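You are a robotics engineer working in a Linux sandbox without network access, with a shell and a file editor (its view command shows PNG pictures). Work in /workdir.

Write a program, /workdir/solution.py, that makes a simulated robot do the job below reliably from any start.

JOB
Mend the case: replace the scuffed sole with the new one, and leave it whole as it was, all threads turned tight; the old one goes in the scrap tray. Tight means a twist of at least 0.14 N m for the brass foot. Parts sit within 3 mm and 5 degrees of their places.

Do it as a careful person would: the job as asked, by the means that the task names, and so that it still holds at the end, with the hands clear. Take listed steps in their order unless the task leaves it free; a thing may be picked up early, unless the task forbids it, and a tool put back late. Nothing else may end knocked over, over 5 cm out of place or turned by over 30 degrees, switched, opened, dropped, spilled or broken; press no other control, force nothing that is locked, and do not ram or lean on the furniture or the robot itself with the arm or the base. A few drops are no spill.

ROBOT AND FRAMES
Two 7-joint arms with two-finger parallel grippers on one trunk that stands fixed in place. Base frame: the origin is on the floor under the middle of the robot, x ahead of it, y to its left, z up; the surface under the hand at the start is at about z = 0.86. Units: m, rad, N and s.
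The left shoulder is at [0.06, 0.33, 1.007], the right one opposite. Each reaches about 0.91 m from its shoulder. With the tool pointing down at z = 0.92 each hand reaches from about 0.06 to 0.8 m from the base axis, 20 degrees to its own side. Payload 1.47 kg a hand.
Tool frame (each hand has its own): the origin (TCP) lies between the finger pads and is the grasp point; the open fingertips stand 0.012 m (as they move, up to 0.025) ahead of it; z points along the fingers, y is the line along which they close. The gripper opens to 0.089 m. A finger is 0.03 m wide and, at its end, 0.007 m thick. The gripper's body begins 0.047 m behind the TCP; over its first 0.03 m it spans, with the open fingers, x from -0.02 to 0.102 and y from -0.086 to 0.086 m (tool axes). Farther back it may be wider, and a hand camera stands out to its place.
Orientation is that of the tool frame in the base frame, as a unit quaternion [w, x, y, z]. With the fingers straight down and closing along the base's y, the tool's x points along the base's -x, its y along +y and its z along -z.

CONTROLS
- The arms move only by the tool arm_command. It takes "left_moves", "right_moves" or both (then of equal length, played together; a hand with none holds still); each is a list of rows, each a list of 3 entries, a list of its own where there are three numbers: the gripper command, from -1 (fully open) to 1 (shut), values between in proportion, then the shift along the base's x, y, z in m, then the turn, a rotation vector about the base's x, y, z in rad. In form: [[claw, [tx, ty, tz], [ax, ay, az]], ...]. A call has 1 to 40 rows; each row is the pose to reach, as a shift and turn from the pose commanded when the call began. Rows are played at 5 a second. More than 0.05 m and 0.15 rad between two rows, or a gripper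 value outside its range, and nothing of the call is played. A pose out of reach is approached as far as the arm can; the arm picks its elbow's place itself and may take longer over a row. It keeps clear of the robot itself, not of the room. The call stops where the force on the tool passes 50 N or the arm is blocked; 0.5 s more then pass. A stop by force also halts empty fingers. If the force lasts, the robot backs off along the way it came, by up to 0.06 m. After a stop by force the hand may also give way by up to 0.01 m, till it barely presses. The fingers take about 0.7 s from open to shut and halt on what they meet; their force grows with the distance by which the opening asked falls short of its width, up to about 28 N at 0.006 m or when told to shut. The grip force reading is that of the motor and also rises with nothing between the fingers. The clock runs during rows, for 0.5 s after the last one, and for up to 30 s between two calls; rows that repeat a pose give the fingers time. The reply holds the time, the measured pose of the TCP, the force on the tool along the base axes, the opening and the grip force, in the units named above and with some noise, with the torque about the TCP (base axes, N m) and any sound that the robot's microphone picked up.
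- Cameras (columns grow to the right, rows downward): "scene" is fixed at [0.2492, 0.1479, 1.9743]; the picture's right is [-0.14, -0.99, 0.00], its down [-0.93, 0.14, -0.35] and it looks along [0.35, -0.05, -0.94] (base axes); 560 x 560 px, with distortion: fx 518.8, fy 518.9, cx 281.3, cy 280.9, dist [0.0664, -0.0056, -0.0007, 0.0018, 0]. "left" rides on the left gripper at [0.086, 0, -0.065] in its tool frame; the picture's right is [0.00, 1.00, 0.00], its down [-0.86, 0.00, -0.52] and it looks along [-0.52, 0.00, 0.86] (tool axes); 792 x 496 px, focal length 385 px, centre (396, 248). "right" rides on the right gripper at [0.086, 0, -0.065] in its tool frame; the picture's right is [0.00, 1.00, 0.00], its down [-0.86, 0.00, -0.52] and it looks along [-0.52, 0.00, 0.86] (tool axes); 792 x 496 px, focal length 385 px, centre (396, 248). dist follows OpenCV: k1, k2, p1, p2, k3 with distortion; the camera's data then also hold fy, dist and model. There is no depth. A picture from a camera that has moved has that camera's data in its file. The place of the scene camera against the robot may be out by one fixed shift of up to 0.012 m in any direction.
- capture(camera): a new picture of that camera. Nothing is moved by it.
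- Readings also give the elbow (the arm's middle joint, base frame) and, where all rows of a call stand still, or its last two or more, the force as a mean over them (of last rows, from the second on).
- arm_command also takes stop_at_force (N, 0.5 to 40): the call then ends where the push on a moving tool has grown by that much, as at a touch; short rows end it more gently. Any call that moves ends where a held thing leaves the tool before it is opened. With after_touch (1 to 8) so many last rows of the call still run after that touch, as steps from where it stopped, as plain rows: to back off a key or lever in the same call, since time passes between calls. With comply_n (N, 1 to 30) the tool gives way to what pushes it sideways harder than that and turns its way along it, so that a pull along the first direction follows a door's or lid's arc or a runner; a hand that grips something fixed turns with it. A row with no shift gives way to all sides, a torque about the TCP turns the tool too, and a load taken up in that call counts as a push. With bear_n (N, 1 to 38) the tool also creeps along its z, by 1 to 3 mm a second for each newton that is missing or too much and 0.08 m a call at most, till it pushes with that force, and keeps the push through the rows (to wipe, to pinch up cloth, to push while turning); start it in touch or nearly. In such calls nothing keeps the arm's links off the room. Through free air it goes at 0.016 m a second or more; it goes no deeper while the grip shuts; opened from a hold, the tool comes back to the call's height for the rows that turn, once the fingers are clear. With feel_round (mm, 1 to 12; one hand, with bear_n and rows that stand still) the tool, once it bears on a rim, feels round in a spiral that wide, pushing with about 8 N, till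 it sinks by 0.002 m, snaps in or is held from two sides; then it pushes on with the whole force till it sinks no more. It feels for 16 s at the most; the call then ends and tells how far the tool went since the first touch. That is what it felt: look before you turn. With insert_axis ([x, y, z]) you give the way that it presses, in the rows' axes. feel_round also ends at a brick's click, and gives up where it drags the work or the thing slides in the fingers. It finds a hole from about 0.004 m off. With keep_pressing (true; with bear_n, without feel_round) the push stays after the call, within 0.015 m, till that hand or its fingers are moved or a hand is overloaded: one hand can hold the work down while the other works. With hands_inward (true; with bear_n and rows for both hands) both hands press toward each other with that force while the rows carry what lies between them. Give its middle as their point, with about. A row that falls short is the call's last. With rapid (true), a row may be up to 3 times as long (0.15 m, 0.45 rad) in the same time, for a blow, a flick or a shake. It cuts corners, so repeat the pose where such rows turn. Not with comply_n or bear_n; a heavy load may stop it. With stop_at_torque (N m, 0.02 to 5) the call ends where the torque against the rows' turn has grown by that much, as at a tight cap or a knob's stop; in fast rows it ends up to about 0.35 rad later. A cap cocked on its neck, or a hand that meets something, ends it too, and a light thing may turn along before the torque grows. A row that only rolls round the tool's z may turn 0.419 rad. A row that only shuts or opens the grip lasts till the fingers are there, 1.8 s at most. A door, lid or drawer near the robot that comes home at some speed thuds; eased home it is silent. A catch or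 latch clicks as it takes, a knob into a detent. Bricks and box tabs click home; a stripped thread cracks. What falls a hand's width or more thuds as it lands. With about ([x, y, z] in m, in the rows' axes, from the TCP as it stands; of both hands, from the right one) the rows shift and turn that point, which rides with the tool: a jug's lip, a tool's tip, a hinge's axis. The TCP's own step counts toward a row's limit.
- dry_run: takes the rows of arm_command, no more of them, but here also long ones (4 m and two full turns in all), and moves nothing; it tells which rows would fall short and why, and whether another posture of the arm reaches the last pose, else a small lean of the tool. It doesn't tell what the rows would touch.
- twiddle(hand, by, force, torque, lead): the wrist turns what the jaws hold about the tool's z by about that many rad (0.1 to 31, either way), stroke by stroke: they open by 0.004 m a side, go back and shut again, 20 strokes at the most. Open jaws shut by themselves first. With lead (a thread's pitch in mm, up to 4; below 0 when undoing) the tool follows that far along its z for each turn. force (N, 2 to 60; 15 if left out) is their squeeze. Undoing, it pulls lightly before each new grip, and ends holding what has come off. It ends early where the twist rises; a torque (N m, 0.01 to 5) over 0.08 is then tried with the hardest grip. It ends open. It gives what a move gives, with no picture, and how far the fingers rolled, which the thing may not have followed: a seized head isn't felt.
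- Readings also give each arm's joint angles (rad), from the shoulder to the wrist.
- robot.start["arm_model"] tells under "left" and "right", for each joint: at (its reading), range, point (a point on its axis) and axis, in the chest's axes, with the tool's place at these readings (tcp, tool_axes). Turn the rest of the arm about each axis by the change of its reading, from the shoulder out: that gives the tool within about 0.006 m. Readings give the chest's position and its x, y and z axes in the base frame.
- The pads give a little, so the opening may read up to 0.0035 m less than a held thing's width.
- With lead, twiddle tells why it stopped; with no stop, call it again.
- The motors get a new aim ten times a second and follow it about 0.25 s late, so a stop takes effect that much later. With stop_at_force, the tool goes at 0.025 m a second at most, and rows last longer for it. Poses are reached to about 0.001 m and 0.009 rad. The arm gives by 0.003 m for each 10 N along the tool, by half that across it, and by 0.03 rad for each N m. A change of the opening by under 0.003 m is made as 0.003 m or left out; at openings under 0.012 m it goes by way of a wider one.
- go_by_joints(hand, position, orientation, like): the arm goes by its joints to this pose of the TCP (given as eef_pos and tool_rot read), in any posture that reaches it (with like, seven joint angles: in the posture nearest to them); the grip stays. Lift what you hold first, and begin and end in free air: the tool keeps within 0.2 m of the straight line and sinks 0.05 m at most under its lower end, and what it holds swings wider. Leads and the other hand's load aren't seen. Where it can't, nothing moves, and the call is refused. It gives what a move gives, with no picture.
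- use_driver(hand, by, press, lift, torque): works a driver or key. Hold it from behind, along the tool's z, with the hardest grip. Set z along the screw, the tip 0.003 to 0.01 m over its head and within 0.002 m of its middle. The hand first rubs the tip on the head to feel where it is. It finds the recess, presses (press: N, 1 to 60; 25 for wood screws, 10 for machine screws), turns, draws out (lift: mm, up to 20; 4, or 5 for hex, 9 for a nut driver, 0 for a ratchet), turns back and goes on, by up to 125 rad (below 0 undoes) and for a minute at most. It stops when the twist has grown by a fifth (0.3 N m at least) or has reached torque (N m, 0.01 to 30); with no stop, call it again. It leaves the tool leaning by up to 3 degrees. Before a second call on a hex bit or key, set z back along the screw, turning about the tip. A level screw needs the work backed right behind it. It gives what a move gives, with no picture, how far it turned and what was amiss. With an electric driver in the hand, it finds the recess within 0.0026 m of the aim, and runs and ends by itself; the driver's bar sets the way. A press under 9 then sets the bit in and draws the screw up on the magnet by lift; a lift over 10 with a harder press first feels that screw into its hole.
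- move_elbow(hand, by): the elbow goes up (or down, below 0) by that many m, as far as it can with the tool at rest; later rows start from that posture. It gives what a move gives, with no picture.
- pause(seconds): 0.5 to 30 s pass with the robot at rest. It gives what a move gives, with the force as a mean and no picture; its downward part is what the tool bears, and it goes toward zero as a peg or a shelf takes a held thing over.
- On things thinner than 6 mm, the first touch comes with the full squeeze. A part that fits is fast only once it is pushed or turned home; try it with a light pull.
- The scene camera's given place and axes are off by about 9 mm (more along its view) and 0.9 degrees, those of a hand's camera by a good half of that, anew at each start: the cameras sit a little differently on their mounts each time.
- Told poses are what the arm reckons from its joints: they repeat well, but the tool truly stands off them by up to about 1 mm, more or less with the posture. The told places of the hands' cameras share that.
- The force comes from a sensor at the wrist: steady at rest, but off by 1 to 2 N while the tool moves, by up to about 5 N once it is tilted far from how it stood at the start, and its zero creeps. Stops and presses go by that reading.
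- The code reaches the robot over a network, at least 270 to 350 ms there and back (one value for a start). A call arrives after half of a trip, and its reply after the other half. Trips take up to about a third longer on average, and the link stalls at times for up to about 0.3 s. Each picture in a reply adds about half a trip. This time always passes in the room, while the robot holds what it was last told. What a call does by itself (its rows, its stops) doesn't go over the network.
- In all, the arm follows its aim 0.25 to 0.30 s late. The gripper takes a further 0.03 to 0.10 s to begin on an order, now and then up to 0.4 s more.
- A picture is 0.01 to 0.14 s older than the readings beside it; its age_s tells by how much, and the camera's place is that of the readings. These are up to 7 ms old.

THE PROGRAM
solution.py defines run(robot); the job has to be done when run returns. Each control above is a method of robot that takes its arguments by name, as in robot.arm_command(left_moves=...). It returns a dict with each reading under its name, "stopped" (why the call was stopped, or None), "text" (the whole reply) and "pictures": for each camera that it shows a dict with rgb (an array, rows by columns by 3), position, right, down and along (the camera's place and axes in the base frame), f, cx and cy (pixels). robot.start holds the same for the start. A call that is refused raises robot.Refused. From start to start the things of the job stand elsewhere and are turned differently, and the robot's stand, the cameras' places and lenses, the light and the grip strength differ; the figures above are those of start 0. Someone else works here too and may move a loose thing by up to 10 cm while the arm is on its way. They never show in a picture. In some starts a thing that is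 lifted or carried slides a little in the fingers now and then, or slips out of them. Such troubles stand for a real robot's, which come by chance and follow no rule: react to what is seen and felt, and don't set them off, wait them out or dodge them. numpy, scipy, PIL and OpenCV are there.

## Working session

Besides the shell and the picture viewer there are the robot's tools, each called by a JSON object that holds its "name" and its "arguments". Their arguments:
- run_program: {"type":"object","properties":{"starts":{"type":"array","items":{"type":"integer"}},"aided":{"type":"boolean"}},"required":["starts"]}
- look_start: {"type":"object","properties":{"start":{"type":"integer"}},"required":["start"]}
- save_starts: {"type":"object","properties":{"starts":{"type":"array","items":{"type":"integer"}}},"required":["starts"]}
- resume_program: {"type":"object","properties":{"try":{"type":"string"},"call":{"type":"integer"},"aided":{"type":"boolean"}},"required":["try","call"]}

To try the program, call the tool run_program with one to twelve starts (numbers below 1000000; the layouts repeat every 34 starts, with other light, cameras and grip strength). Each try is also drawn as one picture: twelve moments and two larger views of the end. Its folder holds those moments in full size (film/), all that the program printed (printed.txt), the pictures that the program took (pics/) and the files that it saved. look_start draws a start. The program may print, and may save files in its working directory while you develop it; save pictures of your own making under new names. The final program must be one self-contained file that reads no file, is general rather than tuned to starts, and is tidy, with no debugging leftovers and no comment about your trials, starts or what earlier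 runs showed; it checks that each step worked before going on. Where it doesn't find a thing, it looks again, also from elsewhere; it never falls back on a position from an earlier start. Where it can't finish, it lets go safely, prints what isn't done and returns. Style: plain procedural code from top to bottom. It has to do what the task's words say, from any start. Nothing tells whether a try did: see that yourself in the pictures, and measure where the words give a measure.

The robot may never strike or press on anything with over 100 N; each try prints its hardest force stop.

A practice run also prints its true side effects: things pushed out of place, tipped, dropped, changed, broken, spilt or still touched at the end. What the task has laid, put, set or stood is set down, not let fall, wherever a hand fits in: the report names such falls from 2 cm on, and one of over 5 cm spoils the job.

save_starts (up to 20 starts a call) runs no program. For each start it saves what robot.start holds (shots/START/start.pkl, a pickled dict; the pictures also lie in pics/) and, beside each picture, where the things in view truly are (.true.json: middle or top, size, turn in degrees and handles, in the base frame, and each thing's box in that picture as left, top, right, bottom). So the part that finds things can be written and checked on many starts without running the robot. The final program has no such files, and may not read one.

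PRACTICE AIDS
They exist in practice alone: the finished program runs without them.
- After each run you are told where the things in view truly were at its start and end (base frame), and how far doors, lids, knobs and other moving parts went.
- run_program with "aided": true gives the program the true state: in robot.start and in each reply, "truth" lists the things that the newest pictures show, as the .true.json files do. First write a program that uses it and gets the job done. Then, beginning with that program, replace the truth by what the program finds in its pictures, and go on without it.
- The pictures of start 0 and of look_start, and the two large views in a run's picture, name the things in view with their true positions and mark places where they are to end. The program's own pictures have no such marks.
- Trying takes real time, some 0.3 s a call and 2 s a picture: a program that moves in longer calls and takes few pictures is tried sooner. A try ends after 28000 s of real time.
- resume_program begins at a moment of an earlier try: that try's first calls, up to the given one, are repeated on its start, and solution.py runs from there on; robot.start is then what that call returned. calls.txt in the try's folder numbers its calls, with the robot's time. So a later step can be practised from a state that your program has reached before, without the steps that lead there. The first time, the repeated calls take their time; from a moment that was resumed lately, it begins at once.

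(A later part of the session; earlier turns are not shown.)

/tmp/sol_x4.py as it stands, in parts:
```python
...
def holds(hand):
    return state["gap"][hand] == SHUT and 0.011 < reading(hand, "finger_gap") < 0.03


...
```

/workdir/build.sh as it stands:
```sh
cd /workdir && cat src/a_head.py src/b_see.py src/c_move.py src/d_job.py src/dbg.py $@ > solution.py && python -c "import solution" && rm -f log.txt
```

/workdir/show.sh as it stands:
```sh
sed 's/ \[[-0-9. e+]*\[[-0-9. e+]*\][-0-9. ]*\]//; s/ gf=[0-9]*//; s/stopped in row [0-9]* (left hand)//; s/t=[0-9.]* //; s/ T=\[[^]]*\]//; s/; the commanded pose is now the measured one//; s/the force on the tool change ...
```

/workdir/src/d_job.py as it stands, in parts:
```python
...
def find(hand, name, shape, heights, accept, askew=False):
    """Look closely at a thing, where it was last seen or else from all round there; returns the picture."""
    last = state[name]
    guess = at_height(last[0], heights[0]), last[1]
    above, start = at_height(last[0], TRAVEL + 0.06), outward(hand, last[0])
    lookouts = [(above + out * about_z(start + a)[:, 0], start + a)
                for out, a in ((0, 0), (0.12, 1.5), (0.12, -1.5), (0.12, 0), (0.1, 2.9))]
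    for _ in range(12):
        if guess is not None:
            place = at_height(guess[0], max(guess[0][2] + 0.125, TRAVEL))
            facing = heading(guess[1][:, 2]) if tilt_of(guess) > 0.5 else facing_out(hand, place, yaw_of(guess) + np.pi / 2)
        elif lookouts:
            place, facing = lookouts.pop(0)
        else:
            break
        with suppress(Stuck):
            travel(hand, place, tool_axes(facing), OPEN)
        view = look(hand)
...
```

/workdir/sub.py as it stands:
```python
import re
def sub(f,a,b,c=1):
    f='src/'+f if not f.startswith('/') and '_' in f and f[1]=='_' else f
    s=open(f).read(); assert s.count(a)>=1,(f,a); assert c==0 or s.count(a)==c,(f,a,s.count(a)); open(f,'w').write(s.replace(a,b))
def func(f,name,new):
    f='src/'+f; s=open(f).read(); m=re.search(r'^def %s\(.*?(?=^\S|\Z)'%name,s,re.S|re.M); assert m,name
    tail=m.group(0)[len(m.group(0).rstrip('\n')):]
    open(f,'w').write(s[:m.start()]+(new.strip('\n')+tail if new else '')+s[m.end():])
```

```bash
cd /workdir && cat src/x2.py; cat src/x4.py; cat ev.sh; cat lint.py | head -40
```

```text
def _true_feet():
    return [(np.round(np.array(x["centre"]) * 1000).astype(int).tolist(), x.get("tilt")) for x in state["truth"] if x["name"] == "brass foot"]


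_run = run
_take = take_foot_off
def take_foot_off(number):
    _take(number)
    if number < 1:
        return
    rng = np.random.default_rng(int(state["case"][0][0] * 1e6))
    pick_foot()
    for trial in range(7):
        home = at_height(foot_spot(0.02), TRAVEL)
        goal = stud(rng.integers(4), TRAVEL)
        s = rng.uniform(0.25, 1.0)
        travel("left", home, tool_axes(outward("left", home) + rng.uniform(-1.5, 1.5)))
        if holds("left"):
            way = s * (goal - home); count = int(np.linalg.norm(way) / 0.035) + 1
            rows = [[1.0 if k < count - 1 else 0.2, [float(v) for v in way * k / count], [0, 0, 0]] for k in range(1, count + 1)]
            call("arm_command", left_moves=rows); state["gap"]["left"] = 0.036; state["aim"]["left"] = tool("left")
        set_foot_down(tool("left"))
        t0 = state["reading"]["clock"]
        note("DROP", trial, np.round(state["feet"][0] * 1000), round(s, 2))
        pick_foot()
        note("GOT", trial, round(state["reading"]["clock"] - t0), _true_feet())
        print("got", trial, round(state["reading"]["clock"] - t0), end="; ")
        if state["reading"]["clock"] > 1100:
            break
    park_foot()
    raise Stuck("test over")


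_rng = []
_done = set()
_carry = carry_plate
def carry_plate(hand, name, place, axes):
    import sys
    if not _rng: _rng.append(np.random.default_rng(int(state["home"][0] * 1e6)))
    rng = _rng[0]
    import traceback
    stage = next(f for f in (x.name for x in traceback.extract_stack()) if f in ("take_rim_off", "take_old_sole_off", "scrap_old_sole", "put_new_sole_on", "put_rim_on"))
    if stage in _done or sys._getframe(1).f_code.co_name == "pick_plate" or not holds(hand):
        return _carry(hand, name, place, axes)
    _done.add(stage)
    here, here_axes = tool(hand)
    fly(hand, at_height(here, max(TRAVEL, here[2])), here_axes)
    s = rng.uniform(0.1, 0.75) if "off" in stage else rng.uniform(0.35, 1.0)
    goal = at_height(here + s * (place - here), TRAVEL)
    f0, l0 = facing_and_lean(here_axes); f1, l1 = facing_and_lean(axes)
    ax = tool_axes(f0 + s * wrap(f1 - f0), l0 + s * (l1 - l0))
    way = (goal - tool(hand)[0]); n = np.linalg.norm(way); step = way / n * min(0.035, n / 2)
    fly(hand, goal - 2 * step, ax)
    call("arm_command", **{hand + "_moves": [[1.0, [float(v) for v in step * .5], [0, 0, 0]], [0.4, [float(v) for v in step * 1.4], [0, 0, 0]], [0.4, [float(v) for v in step * 2.3], [0, 0, 0]]]})
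    state["gap"][hand] = 0.036; state["aim"][hand] = tool(hand)
    state[name] = compose(tool(hand), state["grip"])
    call("pause", seconds=1.0)
    r = state["robot"].capture(camera="scene")
    t = [x for x in r["truth"] if "centre" in x and x["name"] == {"rim": "guard rim", "old sole": "scuffed sole"}.get(name, name)]
    txt = "%s %s" % (stage.split("_")[1][0] + stage[-1], [(int(x["centre"][2] * 1000), x.get("tilt")) for x in t])
    note("DROP", stage, round(s, 2), np.round(state[name][0] * 1000), t)
    print(txt, end="; ")
    return False
# events after the last DROP (or last n lines)
L=runs/$1/log.txt; a=$(grep -n "${3:-DROP}" $L | tail -1 | cut -d: -f1); tail -n +${a:-1} $L | grep "^<<\|DROP\|foot seen\|bore\|widths\|  fetch\|foot \[\|left the tool\|leant\|out of reach\|look" | sed 's/array//g; s/foot \([0-9]* [-0-9]* [0-9]*\)/F \1/g; s/; scu.*//; s/look left look<//; s/<pick_foot.*//' | sh show.sh 140 | awk '/^#[0-9]* find_foot/{printf "%s ",$1; next} /^#[0-9]* pick_foot/{printf "%s ",$1; next} {sub(/^ +/,""); print}' | head -${2:-30}
import ast,sys,builtins,re
src=open(sys.argv[1] if len(sys.argv)>1 else 'solution.py').read(); t=ast.parse(src)
top=set(dir(builtins))
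for n in t.body:
    if isinstance(n,(ast.FunctionDef,ast.ClassDef)): top.add(n.name)
    else:
        for m in ast.walk(n):
            if isinstance(m,ast.Name) and isinstance(m.ctx,ast.Store): top.add(m.id)
            if isinstance(m,ast.alias): top.add(m.asname or m.name)
for n in t.body:
    if isinstance(n,ast.FunctionDef):
        loc=set()
        for m in ast.walk(n):
            if isinstance(m,ast.Name) and isinstance(m.ctx,ast.Store): loc.add(m.id)
            if isinstance(m,ast.arg): loc.add(m.arg)
            if isinstance(m,ast.FunctionDef): loc.add(m.name)
            if isinstance(m,ast.alias): loc.add(m.asname or m.name)
            if isinstance(m,ast.ExceptHandler) and m.name: loc.add(m.name)
        used={m.id for m in ast.walk(n) if isinstance(m,ast.Name) and isinstance(m.ctx,ast.Load)}
        for u in used-loc-top: print('undefined',u,'in',n.name)
        for u in loc-used-{'_',n.name}: print('unused local',u,'in',n.name)
        for u in (loc&top)-set(dir(builtins))-{n.name,'_'}: print('shadows',u,'in',n.name)
for u in top-set(dir(builtins)):
    if len(re.findall(r'\b%s\b'%u,src))<2: print('unused',u)
```

```bash
cd /workdir && sed -n 1,40p runs/024_start18/log.txt | sed 's/ j=[^ ]*//' | cut -c1-260; grep -n "^#6[0-9]\|^#7[0-3]" runs/024_start18/log.txt | sed 's/ j=[^ ]*//' | cut -c1-220
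```

```text
>> pick_foot
#1 t=123.9 l 2r [-0.35 [ 0.4 -0.  -0.1] 0.2 0.1 -0.1] -> p=[ 514.9  183.7 1050.1] f=90.40 l=0.26 F=[0.2, 0.0, -0.4] T=[0.01, 0.02, 0.0] gap=0.0601 gf=0  
#2 look left look<find_foot<pick_foot
     foot seen [513.6 181.5 965. ]
>> unscrew
#3 t=126.7 l 7r [0.26 [-0.1 -0.  -0. ] -0.0 0.0 -108.1] -> p=[ 514.6  183.9 1049.9] f=-17.95 l=0.32 F=[0.2, 0.3, -0.4] T=[-0.05, 0.04, 0.0] gap=0.0328 gf=0  
#4 t=128.0 l 2r [0.26 [ -0.1  -0.1 -20.5] -0.0 0.1 0.0] -> p=[ 513.7  183.5 1029.4] f=-17.95 l=0.32 F=[0.3, -0.1, -0.3] T=[0.02, 0.06, 0.0] gap=0.0328 gf=0  
#5 look left look<unscrew<g
     over stud [0.16 0.65] 0.88 0.65
#6 t=129.8 l 2r [0.26 [  0.1  -0.  -11. ] -0.0 0.1 0.0] -> p=[ 514.2  183.5 1018.2] f=-17.95 l=0.32 F=[-0.1, -0.2, -0.5] T=[0.03, -0.02, 0.0] gap=0.0328 gf=0  
#7 t=131.8 l 6r [0.26 [ -0.   -0.  -19.7] 0.0 0.0 0.0]{'_force': 4.0} -> p=[514.3 183.6 998.4] f=-17.95 l=0.32 F=[0.6, 0.0, 0.0] T=[0.01, 0.09, 0.0] gap=0.0328 gf=0  
#8 t=133.5 l 2r [1.00 [0. 0. 0.] 0.0 0.0 0.0] -> p=[514.3 183.7 998.7] f=-17.95 l=0.32 F=[0.6, 0.1, -0.1] T=[0.02, 0.07, 0.0] gap=0.0212 gf=28  
#9 t=135.0 l 2r [0.26 [0. 0. 0.] 0.0 0.0 0.0] -> p=[514.3 183.7 998.7] f=-17.95 l=0.32 F=[0.5, -0.3, -0.3] T=[0.06, 0.07, 0.0] gap=0.0323 gf=0  
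#10 t=137.6 l 9r [0.26 [-0. -0.  0.] 0.4 0.3 -157.7] -> p=[514.4 183.7 998.8] f=-175.87 l=0.47 F=[0.0, 0.1, -0.2] T=[0.0, 0.0, 0.0] gap=0.0323 gf=0  
#11 t=139.1 l 2r [1.00 [0. 0. 0.] 0.0 0.0 0.0] -> p=[514.3 183.9 998.7] f=-175.64 l=0.47 F=[0.3, -0.3, -0.3] T=[0.04, 0.03, 0.0] gap=0.0216 gf=28  
#12 t=140.4 l 15r [1.00 [-0.  -0.   0.9] -1.4 -0.7 315.2]{'torque': 0.12} -> p=[514.2 183.9 998.7] f=-169.45 l=0.47 F=[0.0, -0.3, -0.5] T=[0.04, 0.01, 0.01] gap=0.0216 gf=28 stopped in row 3 (left hand): the torque grew by the amount asked; the commanded pose 
     turned 17.10817853429041
#13 t=141.9 l 2r [0.26 [0. 0. 0.] 0.0 0.0 0.0] -> p=[514.2 183.8 998.7] f=-169.33 l=0.47 F=[0.2, -0.2, -0.5] T=[0.04, 0.03, -0.01] gap=0.0328 gf=0  
#14 t=149.9 l twiddle {'by': -1.0, 'force': 45, 'torque': 0.35, 'lead': np.float64(-1.0)} -> p=[513.9 183.6 998.5] f=-112.27 l=0.36 F=[0.2, 0.3, -0.6] T=[-0.04, 0.03, 0.0] gap=0.0328 gf=0  fingers rolled: -0.995|strokes: 1
#15 t=151.2 l 2r [0.26 [0. 0. 0.] 0.0 0.0 0.0] -> p=[513.9 183.6 998.5] f=-112.27 l=0.36 F=[0.1, 0.4, -0.5] T=[-0.06, 0.02, 0.0] gap=0.0328 gf=0  
#16 t=153.0 l 5r [0.26 [-0. -0.  0.] 0.2 0.3 -63.5] -> p=[514.  184.  998.6] f=-175.87 l=0.36 F=[0.3, 0.1, -0.8] T=[0.0, 0.04, 0.0] gap=0.0328 gf=0  
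#17 t=154.5 l 2r [1.00 [0. 0. 0.] 0.0 0.0 0.0] -> p=[514.  183.9 998.6] f=-175.76 l=0.36 F=[0.2, 0.0, -0.8] T=[-0.01, 0.03, -0.01] gap=0.0216 gf=29  
#18 t=155.8 l 15r [1.00 [-0.  -0.   0.9] -1.5 -0.8 315.4]{'torque': 0.12} -> p=[513.8 183.8 998.5] f=-169.22 l=0.46 F=[0.5, -0.1, -0.3] T=[-0.01, 0.08, 0.01] gap=0.0216 gf=28 stopped in row 3 (left hand): the torque grew by the amount asked; the commanded pose
     turned 18.022332289265048
#19 t=157.3 l 2r [0.26 [0. 0. 0.] 0.0 0.0 0.0] -> p=[513.8 183.8 998.5] f=-169.09 l=0.46 F=[0.5, 0.1, -0.3] T=[0.0, 0.08, 0.0] gap=0.0328 gf=0  
#20 t=165.3 l twiddle {'by': -1.0, 'force': 45, 'torque': 0.35, 'lead': np.float64(-1.0)} -> p=[513.9 183.9 998.4] f=-111.60 l=0.46 F=[0.5, 0.1, -0.5] T=[-0.01, 0.08, 0.01] gap=0.0336 gf=0  fingers rolled: -0.995|strokes: 1
#21 t=166.6 l 2r [0.26 [0. 0. 0.] 0.0 0.0 0.0] -> p=[513.9 183.9 998.4] f=-111.60 l=0.46 F=[0.6, 0.1, -0.5] T=[-0.02, 0.08, -0.01] gap=0.0336 gf=0  
#22 t=168.5 l 5r [0.26 [-0. -0.  0.] 0.4 0.3 -64.1] -> p=[514.  183.7 998.2] f=-175.99 l=0.36 F=[0.2, 0.0, -0.5] T=[0.01, 0.04, -0.01] gap=0.0336 gf=0  
#23 t=170.1 l 2r [1.00 [0. 0. 0.] 0.0 0.0 0.0] -> p=[514.1 183.5 999.1] f=-175.87 l=0.36 F=[0.2, 0.7, -0.2] T=[0.0, 0.05, -0.01] gap=0.0216 gf=28  
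#24 t=171.4 l 15r [1.00 [-0.  -0.   0.9] -2.0 -1.2 315.2]{'torque': 0.12} -> p=[514.  183.4 999. ] f=-168.75 l=0.32 F=[0.3, 0.4, -0.7] T=[-0.03, 0.05, 0.0] gap=0.0216 gf=28 stopped in row 3 (left hand): the torque grew by the amount asked; the commanded pose i
     turned 18.94664059207255
#25 t=172.9 l 2r [0.26 [0. 0. 0.] 0.0 0.0 0.0] -> p=[514.  183.4 999. ] f=-168.75 l=0.32 F=[0.5, 0.2, -0.9] T=[-0.02, 0.08, -0.01] gap=0.0328 gf=0  
#26 t=180.9 l twiddle {'by': -1.0, 'force': 45, 'torque': 0.35, 'lead': np.float64(-1.0)} -> p=[514.  182.9 999. ] f=-111.76 l=0.32 F=[0.3, 0.2, -0.5] T=[-0.03, 0.05, -0.01] gap=0.0336 gf=0  fingers rolled: -0.995|strokes: 1
#27 t=182.2 l 2r [0.26 [0. 0. 0.] 0.0 0.0 0.0] -> p=[514.  182.9 999. ] f=-111.76 l=0.32 F=[0.2, 0.2, -0.4] T=[-0.03, 0.04, 0.0] gap=0.0336 gf=0  
#28 t=184.1 l 5r [0.26 [-0. -0.  0.] 0.1 0.4 -64.1] -> p=[513.9 182.7 998.9] f=-175.64 l=0.36 F=[0.4, 0.1, -0.4] T=[-0.01, 0.05, -0.01] gap=0.0336 gf=0  
#29 t=185.6 l 2r [1.00 [0. 0. 0.] 0.0 0.0 0.0] -> p=[514.  183.1 998.9] f=-175.64 l=0.36 F=[0.3, 0.2, -0.7] T=[0.0, 0.03, 0.0] gap=0.0216 gf=28  
#30 t=187.0 l 15r [1.00 [-0.  -0.   0.9] -0.9 -1.4 315.1]{'torque': 0.12} -> p=[513.8 183.  998.9] f=-169.09 l=0.26 F=[-0.2, -0.2, -0.9] T=[0.03, 0.0, 0.02] gap=0.0216 gf=28 stopped in row 3 (left hand): the torque grew by the amount asked; the commanded pose 
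     turned 19.860980873672414
#31 t=188.4 l 2r [0.26 [0. 0. 0.] 0.0 0.0 0.0] -> p=[513.8 183.  998.9] f=-169.09 l=0.26 F=[-0.1, 0.0, -0.9] T=[0.01, -0.02, 0.0] gap=0.0328 gf=0  
#32 t=196.4 l twiddle {'by': -1.0, 'force': 45, 'torque': 0.35, 'lead': np.float64(-1.0)} -> p=[514.2 183.1 998.7] f=-112.02 l=0.23 F=[0.1, 0.0, -0.7] T=[0.0, 0.01, -0.01] gap=0.0323 gf=0  fingers rolled: -0.995|strokes: 1
72:#60 t=265.1 l 15r [1.00 [-0.  -0.   0.9] -0.0 -0.3 315.0]{'torque': 0.12} -> p=[514.1 182.9 997.9] f=-169.22 l=0.16 F=[0.0, 0.0, -0.6] T=[-0.01, 0.0, 0.02] gap=0.0216 gf=28 stopped in row 3 (left hand): the torque gre
74:#61 t=266.6 l 2r [0.26 [0. 0. 0.] 0.0 0.0 0.0] -> p=[514.1 182.8 998. ] f=-169.22 l=0.16 F=[0.1, 0.1, -0.7] T=[-0.01, 0.02, -0.01] gap=0.0328 gf=0  
75:#62 t=274.0 l twiddle {'by': -1.0, 'force': 45, 'torque': 0.35, 'lead': np.float64(-1.0)} -> p=[514.1 182.9 998.7] f=-112.02 l=0.00 F=[-0.2, -0.1, -0.6] T=[0.02, -0.02, -0.02] gap=0.0336 gf=0  fingers rolled: -0.995|s
76:#63 t=275.2 l 2r [0.26 [0. 0. 0.] 0.0 0.0 0.0] -> p=[514.1 182.9 998.7] f=-112.02 l=0.00 F=[-0.2, -0.1, -0.7] T=[0.02, -0.02, -0.01] gap=0.0336 gf=0  
77:#64 t=277.1 l 5r [0.26 [-0. -0.  0.] 0.0 0.0 -63.5] -> p=[514.1 183.  998.7] f=-175.41 l=0.11 F=[0.1, -0.1, -0.8] T=[0.02, 0.01, 0.0] gap=0.0336 gf=0  
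78:#65 t=278.8 l 2r [1.00 [0. 0. 0.] 0.0 0.0 0.0] -> p=[514.1 183.  998.7] f=-175.30 l=0.11 F=[0.1, -0.2, -0.8] T=[0.02, 0.02, -0.01] gap=0.0216 gf=28  
79:#66 t=282.7 l 15r [1.00 [-0.   0.   0.9] -0.0 0.2 315.0]{'torque': 0.12} -> p=[513.9 182.6 999.3] f=139.61 l=0.16 F=[0.4, 0.0, -0.9] T=[0.01, 0.06, 0.0] gap=0.0216 gf=28  
81:#67 t=283.9 l 2r [1.00 [0. 0. 1.] 0.0 0.0 0.0] -> p=[513.8 182.7 999.7] f=139.50 l=0.16 F=[0.1, -0.1, -0.8] T=[0.02, 0.02, 0.0] gap=0.0216 gf=28  
82:#68 t=285.2 l 2r [1.00 [0. 0. 1.] 0.0 0.0 0.0] -> p=[ 513.9  182.9 1000.9] f=139.50 l=0.16 F=[0.2, 0.0, -1.2] T=[0.02, 0.03, -0.01] gap=0.0216 gf=28  
83:#69 t=286.5 l 2r [1.00 [0. 0. 1.] 0.0 0.0 0.0] -> p=[ 513.8  182.8 1002. ] f=139.50 l=0.16 F=[0.2, -0.1, -1.2] T=[0.01, 0.04, 0.0] gap=0.0216 gf=28  
84:#70 t=289.4 l 10r [1.00 [ 0.  0. 25.] 0.0 0.0 0.0]{'_force': 9} -> p=[ 513.6  182.7 1027.2] f=139.50 l=0.16 F=[0.4, 0.0, -1.1] T=[-0.01, 0.05, -0.01] gap=0.0216 gf=28  
86:#71 t=290.7 l 2r [1.00 [-0.3 -0.1 22.8] 0.0 -0.0 0.0] -> p=[ 513.7  183.  1049.9] f=139.50 l=0.16 F=[0.3, 0.0, -1.0] T=[0.01, 0.04, -0.01] gap=0.0216 gf=28  
87:#72 t=295.0 l 17r [1.00 [-133.6  267.2    0. ] 0.0 0.2 -117.0] -> p=[ 379.6  450.  1050. ] f=22.84 l=0.16 F=[0.0, -0.2, -1.5] T=[0.03, 0.0, 0.0] gap=0.0216 gf=27  
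88:#73 t=296.9 l 5r [1.00 [ 1.000e-01  0.000e+00 -1.225e+02] -0.0 0.0 -0.1] -> p=[380.  449.3 927.7] f=22.37 l=0.26 F=[0.3, 0.0, -0.9] T=[0.0, 0.04, 0.0] gap=0.0216 gf=28  
```

```bash
cd /workdir && for r in runs/020_* runs/017_*; do echo -n "$(basename $r): "; grep "'torque': 0.12" $r/log.txt | sed -n 's/.*stopped in row \([0-9]*\).*/\1/p' | tr '\n' ' '; echo; done; grep -n "^#12 \|^#66 " runs/024_start18/log.txt | cut -c1-700; grep -n "left the tool" runs/020_start18/log.txt | cut -c1-420 | head -3
```

```text
020_start11: 10 10 11 9 
020_start12: 10 10 10 11 
020_start13: 
020_start14: 9 9 10 10 
020_start16: 9 8 10 10 
020_start17: 
020_start18: 10 10 10 9 
020_start19: 
020_start20: 
020_start4: 10 10 10 12 
020_start7: 13 15 9 10 
020_start9: 
017_start11: 
017_start17: 
017_start23: 
017_start24: 
017_start25: 
017_start26: 
017_start27: 
017_start28: 
017_start29: 
017_start30: 
017_start31: 
017_start33: 
16:#12 t=140.4 l 15r [1.00 [-0.  -0.   0.9] -1.4 -0.7 315.2]{'torque': 0.12} -> p=[514.2 183.9 998.7] f=-169.45 l=0.47 F=[0.0, -0.3, -0.5] T=[0.04, 0.01, 0.01] gap=0.0216 gf=28 j=0.3,0.0,0.1,1.9,-0.0,1.2,-2.6 stopped in row 3 (left hand): the torque grew by the amount asked; the commanded pose is now the measured one 
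79:#66 t=282.7 l 15r [1.00 [-0.   0.   0.9] -0.0 0.2 315.0]{'torque': 0.12} -> p=[513.9 182.6 999.3] f=139.61 l=0.16 F=[0.4, 0.0, -0.9] T=[0.01, 0.06, 0.0] gap=0.0216 gf=28 j=0.2,0.0,0.1,1.9,-0.0,1.2,2.8  
77:#57 t=116.9 l 10r [1.00 [ 0.  0. 25.] 0.0 0.0 0.0]{'_force': 9} -> p=[ 514.1  183.6 1018.4] f=139.76 l=0.26 F=[0.2, -0.2, -0.4] T=[0.03, 0.03, 0.0] gap=0.0000 gf=23 j=0.3,-0.0,0.0,1.9,0.0,1.2,2.8 stopped in row 5 (left hand): the held thing left the tool; the commanded pose is now the measured one 
664:#470 t=924.3 l 37r [1.00 [ 34.1 -70.9  -0.1] -0.3 0.0 98.0] -> p=[ 384.1  276.7 1050.2] f=-26.46 l=0.32 F=[0.5, 0.4, -0.1] T=[-0.03, 0.07, 0.01] gap=0.0000 gf=23 j=0.3,-0.5,-0.1,2.3,-0.0,1.4,-0.3 stopped in row 17 (left hand): the held thing left the tool; the commanded pose is now the measured one 
950:#654 t=1322.0 l 8r [1.00 [ 0.  0. 20.] 0.0 0.0 0.0]{'_force': 9} -> p=[349.9 545.6 905.7] f=45.03 l=0.26 F=[0.7, 0.2, -0.5] T=[-0.02, 0.1, -0.01] gap=0.0000 gf=23 j=-0.2,-0.3,-0.4,2.5,-0.2,0.9,0.3 stopped in row 8 (left hand): the held thing left the tool; the commanded pose is now the measured one 
```

```bash
cd /workdir && python - <<'E'
from sub import *
sub('src/d_job.py','''    for _ in range(12):
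        if not holds("left"):
            return True''','''    for _ in range(20):
        if not holds("left"):
            return True''',1)
E
sh build.sh && python lint.py && python -c "print([2040+l for l in (9,13,17,19,20,21,23,24,25,26,27,28)], 2040%34)"
```

```text
unused local t in call
[2049, 2053, 2057, 2059, 2060, 2061, 2063, 2064, 2065, 2066, 2067, 2068] 0
```

{"name": "run_program", "arguments": {"starts": [2049,2053,2057,2059,2060,2061,2063,2064,2065,2066,2067,2068]}}

```text
start 2049: the program ran to its end; ended at 1033 s after 496 calls; force stops 0; side effects: none; picture: runs/025_start2049/film.png
truly, at the start (base frame, m): green vanity case middle [0.547, 0.143, 0.92], turned -53.0 degrees; new sole middle [0.569, 0.499, 0.882], turned -134.0 degrees; guard rim middle [0.55, 0.146, 0.968], turned -53.0 degrees; brass foot middle [0.463, 0.183, 0.98], turned -53.0 degrees; brass foot middle [0.561, 0.052, 0.98], turned -53.0 degrees; brass foot middle [0.54, 0.24, 0.98], turned -53.0 degrees; brass foot middle [0.637, 0.108, 0.98], turned -53.0 degrees; scuffed sole middle [0.55, 0.146, 0.974], turned -53.0 degrees; scrap tray top [0.588, -0.192, 0.863], turned -60.0 degrees; scrap tray middle [0.588, -0.192, 0.875], turned -60.0 degrees; repair board middle [0.59, 0.467, 0.864], turned -83.0 degrees
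truly, at the end (base frame, m): green vanity case middle [0.548, 0.144, 0.92], turned -54.0 degrees; new sole middle [0.553, 0.146, 0.974], turned -54.0 degrees; guard rim middle [0.552, 0.146, 0.968], turned -54.0 degrees; brass foot middle [0.465, 0.185, 0.98], turned 81.0 degrees; brass foot middle [0.562, 0.053, 0.98], turned 73.0 degrees; brass foot middle [0.541, 0.241, 0.98], turned 98.0 degrees; brass foot middle [0.639, 0.109, 0.98], turned 50.0 degrees; scuffed sole middle [0.588, -0.192, 0.878], turned -60.0 degrees; scrap tray top [0.588, -0.192, 0.863], turned -60.0 degrees; repair board middle [0.59, 0.467, 0.864], turned -83.0 degrees
Done: the new sole is on, the feet are tight, and the old sole is in the tray.

start 2053: the program ran to its end; ended at 1242 s after 670 calls; force stops 0; side effects: none; picture: runs/025_start2053/film.png
truly, at the start (base frame, m): green vanity case middle [0.452, 0.215, 0.92], turned -90.0 degrees; new sole middle [0.661, 0.574, 0.882], turned -120.0 degrees; guard rim middle [0.456, 0.215, 0.968], turned -90.0 degrees; brass foot middle [0.409, 0.297, 0.98], turned -90.0 degrees; brass foot middle [0.408, 0.133, 0.98], turned -90.0 degrees; brass foot middle [0.504, 0.297, 0.98], turned -90.0 degrees; brass foot middle [0.503, 0.133, 0.98], turned -90.0 degrees; scuffed sole middle [0.456, 0.215, 0.974], turned -90.0 degrees; scrap tray top [0.633, -0.11, 0.863], turned -64.0 degrees; scrap tray middle [0.633, -0.11, 0.875], turned -64.0 degrees
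truly, at the end (base frame, m): green vanity case middle [0.451, 0.215, 0.92], turned -90.0 degrees; new sole middle [0.455, 0.215, 0.974], turned -90.0 degrees; guard rim middle [0.456, 0.215, 0.968], turned -90.0 degrees; brass foot middle [0.409, 0.298, 0.98], turned -96.0 degrees; brass foot middle [0.33, 0.57, 0.868], turned 11.0 degrees; brass foot middle [0.327, 0.481, 0.868], turned 9.0 degrees; scuffed sole middle [0.634, -0.11, 0.878], turned -64.0 degrees; scrap tray top [0.633, -0.11, 0.863], turned -64.0 degrees; repair board middle [0.555, 0.505, 0.864], turned -93.0 degrees
Stopped: a foot was not found. Not done: screw the feet tight, put the case back in its place.

start 2057: the program ran to its end; ended at 1136 s after 556 calls; force stops 0; side effects: none; picture: runs/025_start2057/film.png
truly, at the start (base frame, m): green vanity case middle [0.575, 0.142, 0.92], turned -43.0 degrees; new sole middle [0.647, 0.533, 0.882], turned -105.0 degrees; guard rim middle [0.578, 0.145, 0.968], turned -43.0 degrees; brass foot middle [0.486, 0.166, 0.98], turned -43.0 degrees; brass foot middle [0.606, 0.054, 0.98], turned -43.0 degrees; brass foot middle [0.55, 0.236, 0.98], turned -43.0 degrees; brass foot middle [0.671, 0.124, 0.98], turned -43.0 degrees; scuffed sole middle [0.578, 0.145, 0.974], turned -43.0 degrees; scrap tray top [0.662, -0.177, 0.863], turned -116.0 degrees
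truly, at the end (base frame, m): green vanity case middle [0.576, 0.141, 0.92], turned -44.0 degrees; new sole middle [0.579, 0.144, 0.974], turned -44.0 degrees; guard rim middle [0.579, 0.144, 0.968], turned -44.0 degrees; brass foot middle [0.487, 0.167, 0.98], turned 109.0 degrees; brass foot middle [0.605, 0.054, 0.98], turned 73.0 degrees; brass foot middle [0.553, 0.236, 0.98], turned 103.0 degrees; brass foot middle [0.671, 0.122, 0.98], turned 79.0 degrees; scuffed sole middle [0.662, -0.177, 0.878], turned -116.0 degrees; scrap tray top [0.662, -0.177, 0.863], turned -116.0 degrees; repair board middle [0.606, 0.487, 0.864], turned -88.0 degrees
Done: the new sole is on, the feet are tight, and the old sole is in the tray.

start 2059: the program ran to its end; ended at 1139 s after 518 calls; force stops 0; side effects: none; picture: runs/025_start2059/film.png
truly, at the start (base frame, m): green vanity case middle [0.513, 0.012, 0.92], turned -90.0 degrees; new sole middle [0.595, 0.343, 0.882], turned 99.0 degrees; guard rim middle [0.518, 0.012, 0.968], turned -90.0 degrees; brass foot middle [0.47, 0.094, 0.98], turned -90.0 degrees; brass foot middle [0.471, -0.07, 0.98], turned -90.0 degrees; brass foot middle [0.565, 0.094, 0.98], turned -90.0 degrees; brass foot middle [0.566, -0.07, 0.98], turned -90.0 degrees; scuffed sole middle [0.518, 0.012, 0.974], turned -90.0 degrees; scrap tray top [0.621, -0.273, 0.863], turned -70.0 degrees; scrap tray middle [0.621, -0.273, 0.875], turned -70.0 degrees
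truly, at the end (base frame, m): green vanity case middle [0.512, 0.013, 0.92], turned -91.0 degrees; new sole middle [0.517, 0.013, 0.974], turned 89.0 degrees; guard rim middle [0.516, 0.013, 0.968], turned -91.0 degrees; brass foot middle [0.47, 0.096, 0.98], turned 52.0 degrees; brass foot middle [0.468, -0.068, 0.98], turned 51.0 degrees; brass foot middle [0.565, 0.094, 0.98], turned 36.0 degrees; brass foot middle [0.563, -0.07, 0.98], turned 26.0 degrees; scuffed sole middle [0.622, -0.272, 0.878], turned 110.0 degrees; scrap tray top [0.621, -0.273, 0.863], turned -70.0 degrees; repair board middle [0.555, 0.312, 0.864], turned -93.0 degrees
Done: the new sole is on, the feet are tight, and the old sole is in the tray.

start 2060: the program ran to its end; ended at 1085 s after 523 calls; force stops 0; side effects: none; picture: runs/025_start2060/film.png
truly, at the start (base frame, m): green vanity case middle [0.585, 0.2, 0.92], turned -54.0 degrees; new sole middle [0.655, 0.58, 0.882], turned 66.0 degrees; guard rim middle [0.588, 0.203, 0.968], turned -54.0 degrees; brass foot middle [0.501, 0.24, 0.98], turned -54.0 degrees; brass foot middle [0.599, 0.108, 0.98], turned -54.0 degrees; brass foot middle [0.578, 0.297, 0.98], turned -54.0 degrees; brass foot middle [0.675, 0.165, 0.98], turned -54.0 degrees; scuffed sole middle [0.588, 0.203, 0.974], turned -54.0 degrees; scrap tray top [0.571, -0.112, 0.863], turned -93.0 degrees; scrap tray middle [0.571, -0.112, 0.875], turned -93.0 degrees
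truly, at the end (base frame, m): green vanity case middle [0.584, 0.199, 0.92], turned -54.0 degrees; new sole middle [0.588, 0.201, 0.974], turned 125.0 degrees; guard rim middle [0.588, 0.203, 0.968], turned -55.0 degrees; brass foot middle [0.501, 0.241, 0.98], turned 91.0 degrees; brass foot middle [0.596, 0.108, 0.98], turned 40.0 degrees; brass foot middle [0.578, 0.296, 0.98], turned 99.0 degrees; brass foot middle [0.674, 0.163, 0.98], turned 49.0 degrees; scuffed sole middle [0.57, -0.111, 0.878], turned -93.0 degrees; scrap tray top [0.571, -0.112, 0.863], turned -93.0 degrees; repair board middle [0.608, 0.51, 0.864], turned -92.0 degrees
Done: the new sole is on, the feet are tight, and the old sole is in the tray.

start 2061: the program ran to its end; ended at 1131 s after 545 calls; force stops 0; side effects: none; picture: runs/025_start2061/film.png
truly, at the start (base frame, m): green vanity case middle [0.628, 0.097, 0.92], turned -92.0 degrees; new sole middle [0.569, 0.415, 0.882], turned 124.0 degrees; guard rim middle [0.633, 0.097, 0.968], turned -92.0 degrees; brass foot middle [0.588, 0.18, 0.98], turned -92.0 degrees; brass foot middle [0.583, 0.016, 0.98], turned -92.0 degrees; brass foot middle [0.683, 0.177, 0.98], turned -92.0 degrees; brass foot middle [0.678, 0.013, 0.98], turned -92.0 degrees; scuffed sole middle [0.633, 0.097, 0.974], turned -92.0 degrees; scrap tray top [0.556, -0.246, 0.863], turned -97.0 degrees; scrap tray middle [0.556, -0.246, 0.875], turned -97.0 degrees
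truly, at the end (base frame, m): green vanity case middle [0.626, 0.103, 0.92], turned -92.0 degrees; new sole middle [0.631, 0.103, 0.974], turned 88.0 degrees; guard rim middle [0.631, 0.103, 0.968], turned -92.0 degrees; brass foot middle [0.586, 0.187, 0.98], turned 102.0 degrees; brass foot middle [0.581, 0.023, 0.98], turned 41.0 degrees; brass foot middle [0.681, 0.184, 0.98], turned -2.0 degrees; brass foot middle [0.676, 0.02, 0.98], turned 23.0 degrees; scuffed sole middle [0.556, -0.247, 0.878], turned -97.0 degrees; scrap tray top [0.556, -0.246, 0.863], turned -97.0 degrees; repair board middle [0.619, 0.428, 0.864], turned -90.0 degrees
Done: the new sole is on, the feet are tight, and the old sole is in the tray.

start 2063: the program ran to its end; ended at 1092 s after 518 calls; force stops 0; side effects: none; picture: runs/025_start2063/film.png
truly, at the start (base frame, m): green vanity case middle [0.572, 0.138, 0.92], turned -50.0 degrees; new sole middle [0.62, 0.411, 0.882], turned -177.0 degrees; guard rim middle [0.575, 0.14, 0.968], turned -50.0 degrees; brass foot middle [0.486, 0.173, 0.98], turned -50.0 degrees; brass foot middle [0.591, 0.047, 0.98], turned -50.0 degrees; brass foot middle [0.559, 0.234, 0.98], turned -50.0 degrees; brass foot middle [0.664, 0.108, 0.98], turned -50.0 degrees; scuffed sole middle [0.575, 0.14, 0.974], turned -50.0 degrees; scrap tray top [0.644, -0.188, 0.863], turned -98.0 degrees; scrap tray middle [0.644, -0.188, 0.875], turned -98.0 degrees
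truly, at the end (base frame, m): green vanity case middle [0.574, 0.141, 0.92], turned -51.0 degrees; new sole middle [0.579, 0.144, 0.974], turned 129.0 degrees; guard rim middle [0.579, 0.144, 0.968], turned -51.0 degrees; brass foot middle [0.489, 0.178, 0.98], turned 82.0 degrees; brass foot middle [0.592, 0.05, 0.98], turned 77.0 degrees; brass foot middle [0.563, 0.238, 0.98], turned 105.0 degrees; brass foot middle [0.666, 0.11, 0.98], turned 50.0 degrees; scuffed sole middle [0.646, -0.188, 0.878], turned -98.0 degrees; scrap tray top [0.644, -0.188, 0.863], turned -98.0 degrees; repair board middle [0.566, 0.468, 0.864], turned -83.0 degrees
Done: the new sole is on, the feet are tight, and the old sole is in the tray.

start 2064: the program ran to its end; ended at 1070 s after 533 calls; force stops 0; side effects: none; picture: runs/025_start2064/film.png
truly, at the start (base frame, m): green vanity case middle [0.639, 0.18, 0.92], turned -85.0 degrees; new sole middle [0.68, 0.486, 0.882], turned -72.0 degrees; guard rim middle [0.644, 0.18, 0.968], turned -85.0 degrees; brass foot middle [0.59, 0.258, 0.98], turned -85.0 degrees; brass foot middle [0.603, 0.094, 0.98], turned -85.0 degrees; brass foot middle [0.684, 0.266, 0.98], turned -85.0 degrees; brass foot middle [0.698, 0.102, 0.98], turned -85.0 degrees; scuffed sole middle [0.644, 0.18, 0.974], turned -85.0 degrees; scrap tray top [0.652, -0.146, 0.863], turned -58.0 degrees
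truly, at the end (base frame, m): green vanity case middle [0.643, 0.185, 0.92], turned -85.0 degrees; new sole middle [0.647, 0.186, 0.974], turned -85.0 degrees; guard rim middle [0.646, 0.186, 0.968], turned -85.0 degrees; brass foot middle [0.593, 0.263, 0.98], turned 79.0 degrees; brass foot middle [0.606, 0.099, 0.98], turned 52.0 degrees; brass foot middle [0.688, 0.271, 0.98], turned 17.0 degrees; brass foot middle [0.701, 0.107, 0.98], turned 23.0 degrees; scuffed sole middle [0.653, -0.145, 0.878], turned -58.0 degrees; scrap tray top [0.652, -0.146, 0.863], turned -58.0 degrees
Done: the new sole is on, the feet are tight, and the old sole is in the tray.

start 2065: the program ran to its end; ended at 1069 s after 496 calls; force stops 0; side effects: none; picture: runs/025_start2065/film.png
truly, at the start (base frame, m): green vanity case middle [0.531, 0.121, 0.92], turned -82.0 degrees; new sole middle [0.673, 0.508, 0.882], turned 108.0 degrees; guard rim middle [0.536, 0.122, 0.968], turned -82.0 degrees; brass foot middle [0.477, 0.196, 0.98], turned -82.0 degrees; brass foot middle [0.5, 0.034, 0.98], turned -82.0 degrees; brass foot middle [0.571, 0.21, 0.98], turned -82.0 degrees; brass foot middle [0.594, 0.047, 0.98], turned -82.0 degrees; scuffed sole middle [0.536, 0.122, 0.974], turned -82.0 degrees; scrap tray top [0.724, -0.163, 0.863], turned -96.0 degrees
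truly, at the end (base frame, m): green vanity case middle [0.533, 0.122, 0.92], turned -81.0 degrees; new sole middle [0.538, 0.123, 0.974], turned 99.0 degrees; guard rim middle [0.537, 0.122, 0.968], turned -81.0 degrees; brass foot middle [0.477, 0.196, 0.98], turned 62.0 degrees; brass foot middle [0.503, 0.034, 0.98], turned 63.0 degrees; brass foot middle [0.571, 0.211, 0.98], turned 61.0 degrees; brass foot middle [0.597, 0.049, 0.98], turned 38.0 degrees; scuffed sole middle [0.724, -0.163, 0.878], turned -95.0 degrees; scrap tray top [0.724, -0.163, 0.863], turned -96.0 degrees
Done: the new sole is on, the feet are tight, and the old sole is in the tray.

start 2066: the program ran to its end; ended at 1133 s after 552 calls; force stops 0; side effects: none; picture: runs/025_start2066/film.png
truly, at the start (base frame, m): green vanity case middle [0.584, 0.096, 0.92], turned -62.0 degrees; new sole middle [0.588, 0.412, 0.882], turned -6.0 degrees; guard rim middle [0.588, 0.098, 0.968], turned -62.0 degrees; brass foot middle [0.507, 0.148, 0.98], turned -62.0 degrees; brass foot middle [0.584, 0.003, 0.98], turned -62.0 degrees; brass foot middle [0.591, 0.193, 0.98], turned -62.0 degrees; brass foot middle [0.668, 0.048, 0.98], turned -62.0 degrees; scuffed sole middle [0.588, 0.098, 0.974], turned -62.0 degrees; scrap tray top [0.642, -0.221, 0.863], turned -81.0 degrees; scrap tray middle [0.642, -0.221, 0.875], turned -81.0 degrees
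truly, at the end (base frame, m): green vanity case middle [0.58, 0.093, 0.92], turned -62.0 degrees; new sole middle [0.584, 0.095, 0.974], turned -62.0 degrees; guard rim middle [0.584, 0.094, 0.968], turned -62.0 degrees; brass foot middle [0.504, 0.145, 0.98], turned 88.0 degrees; brass foot middle [0.58, 0.0, 0.98], turned 58.0 degrees; brass foot middle [0.588, 0.19, 0.98], turned 91.0 degrees; brass foot middle [0.664, 0.045, 0.98], turned 9.0 degrees; scuffed sole middle [0.643, -0.22, 0.878], turned -81.0 degrees; scrap tray top [0.642, -0.221, 0.863], turned -81.0 degrees
Done: the new sole is on, the feet are tight, and the old sole is in the tray.

start 2067: the program ran to its end; ended at 1083 s after 494 calls; force stops 0; side effects: none; picture: runs/025_start2067/film.png
truly, at the start (base frame, m): green vanity case middle [0.456, 0.14, 0.92], turned -80.0 degrees; new sole middle [0.658, 0.516, 0.882], turned -78.0 degrees; guard rim middle [0.46, 0.141, 0.968], turned -80.0 degrees; brass foot middle [0.399, 0.213, 0.98], turned -80.0 degrees; brass foot middle [0.427, 0.052, 0.98], turned -80.0 degrees; brass foot middle [0.493, 0.23, 0.98], turned -80.0 degrees; brass foot middle [0.521, 0.068, 0.98], turned -80.0 degrees; scuffed sole middle [0.46, 0.141, 0.974], turned -80.0 degrees; scrap tray top [0.661, -0.151, 0.863], turned -92.0 degrees; scrap tray middle [0.661, -0.151, 0.875], turned -92.0 degrees
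truly, at the end (base frame, m): green vanity case middle [0.457, 0.139, 0.92], turned -81.0 degrees; new sole middle [0.462, 0.139, 0.974], turned -81.0 degrees; guard rim middle [0.462, 0.139, 0.968], turned -81.0 degrees; brass foot middle [0.401, 0.213, 0.98], turned 11.0 degrees; brass foot middle [0.428, 0.051, 0.98], turned 102.0 degrees; brass foot middle [0.495, 0.228, 0.98], turned 58.0 degrees; brass foot middle [0.522, 0.066, 0.98], turned 70.0 degrees; scuffed sole middle [0.661, -0.152, 0.878], turned 88.0 degrees; scrap tray top [0.661, -0.151, 0.863], turned -92.0 degrees; repair board middle [0.592, 0.46, 0.864], turned -91.0 degrees
Done: the new sole is on, the feet are tight, and the old sole is in the tray.

start 2068: the program ran to its end; ended at 1646 s after 794 calls; force stops 0; side effects: none; picture: runs/025_start2068/film.png
truly, at the start (base frame, m): green vanity case middle [0.504, 0.053, 0.92], turned -116.0 degrees; new sole middle [0.626, 0.378, 0.882], turned -17.0 degrees; guard rim middle [0.508, 0.051, 0.968], turned -116.0 degrees; brass foot middle [0.502, 0.146, 0.98], turned -116.0 degrees; brass foot middle [0.429, -0.001, 0.98], turned -116.0 degrees; brass foot middle [0.587, 0.104, 0.98], turned -116.0 degrees; brass foot middle [0.514, -0.043, 0.98], turned -116.0 degrees; scuffed sole middle [0.508, 0.051, 0.974], turned -116.0 degrees; scrap tray top [0.57, -0.264, 0.863], turned -76.0 degrees; repair board middle [0.588, 0.367, 0.864], turned -101.0 degrees; scrap tray middle [0.57, -0.264, 0.875], turned -76.0 degrees
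truly, at the end (base frame, m): green vanity case middle [0.503, 0.055, 0.92], turned -116.0 degrees; new sole middle [0.507, 0.053, 0.974], turned -117.0 degrees; guard rim middle [0.507, 0.054, 0.968], turned -116.0 degrees; brass foot middle [0.501, 0.147, 0.98], turned 42.0 degrees; brass foot middle [0.428, 0.0, 0.98], turned 33.0 degrees; brass foot middle [0.306, 0.155, 0.868], turned -37.0 degrees; brass foot middle [0.514, -0.042, 0.98], turned -95.0 degrees; scuffed sole middle [0.571, -0.263, 0.878], turned -76.0 degrees; scrap tray top [0.57, -0.264, 0.863], turned -76.0 degrees; repair board middle [0.589, 0.367, 0.864], turned -101.0 degrees
Stopped: a foot did not go on. Not done: screw the feet tight, put the case back in its place.
```

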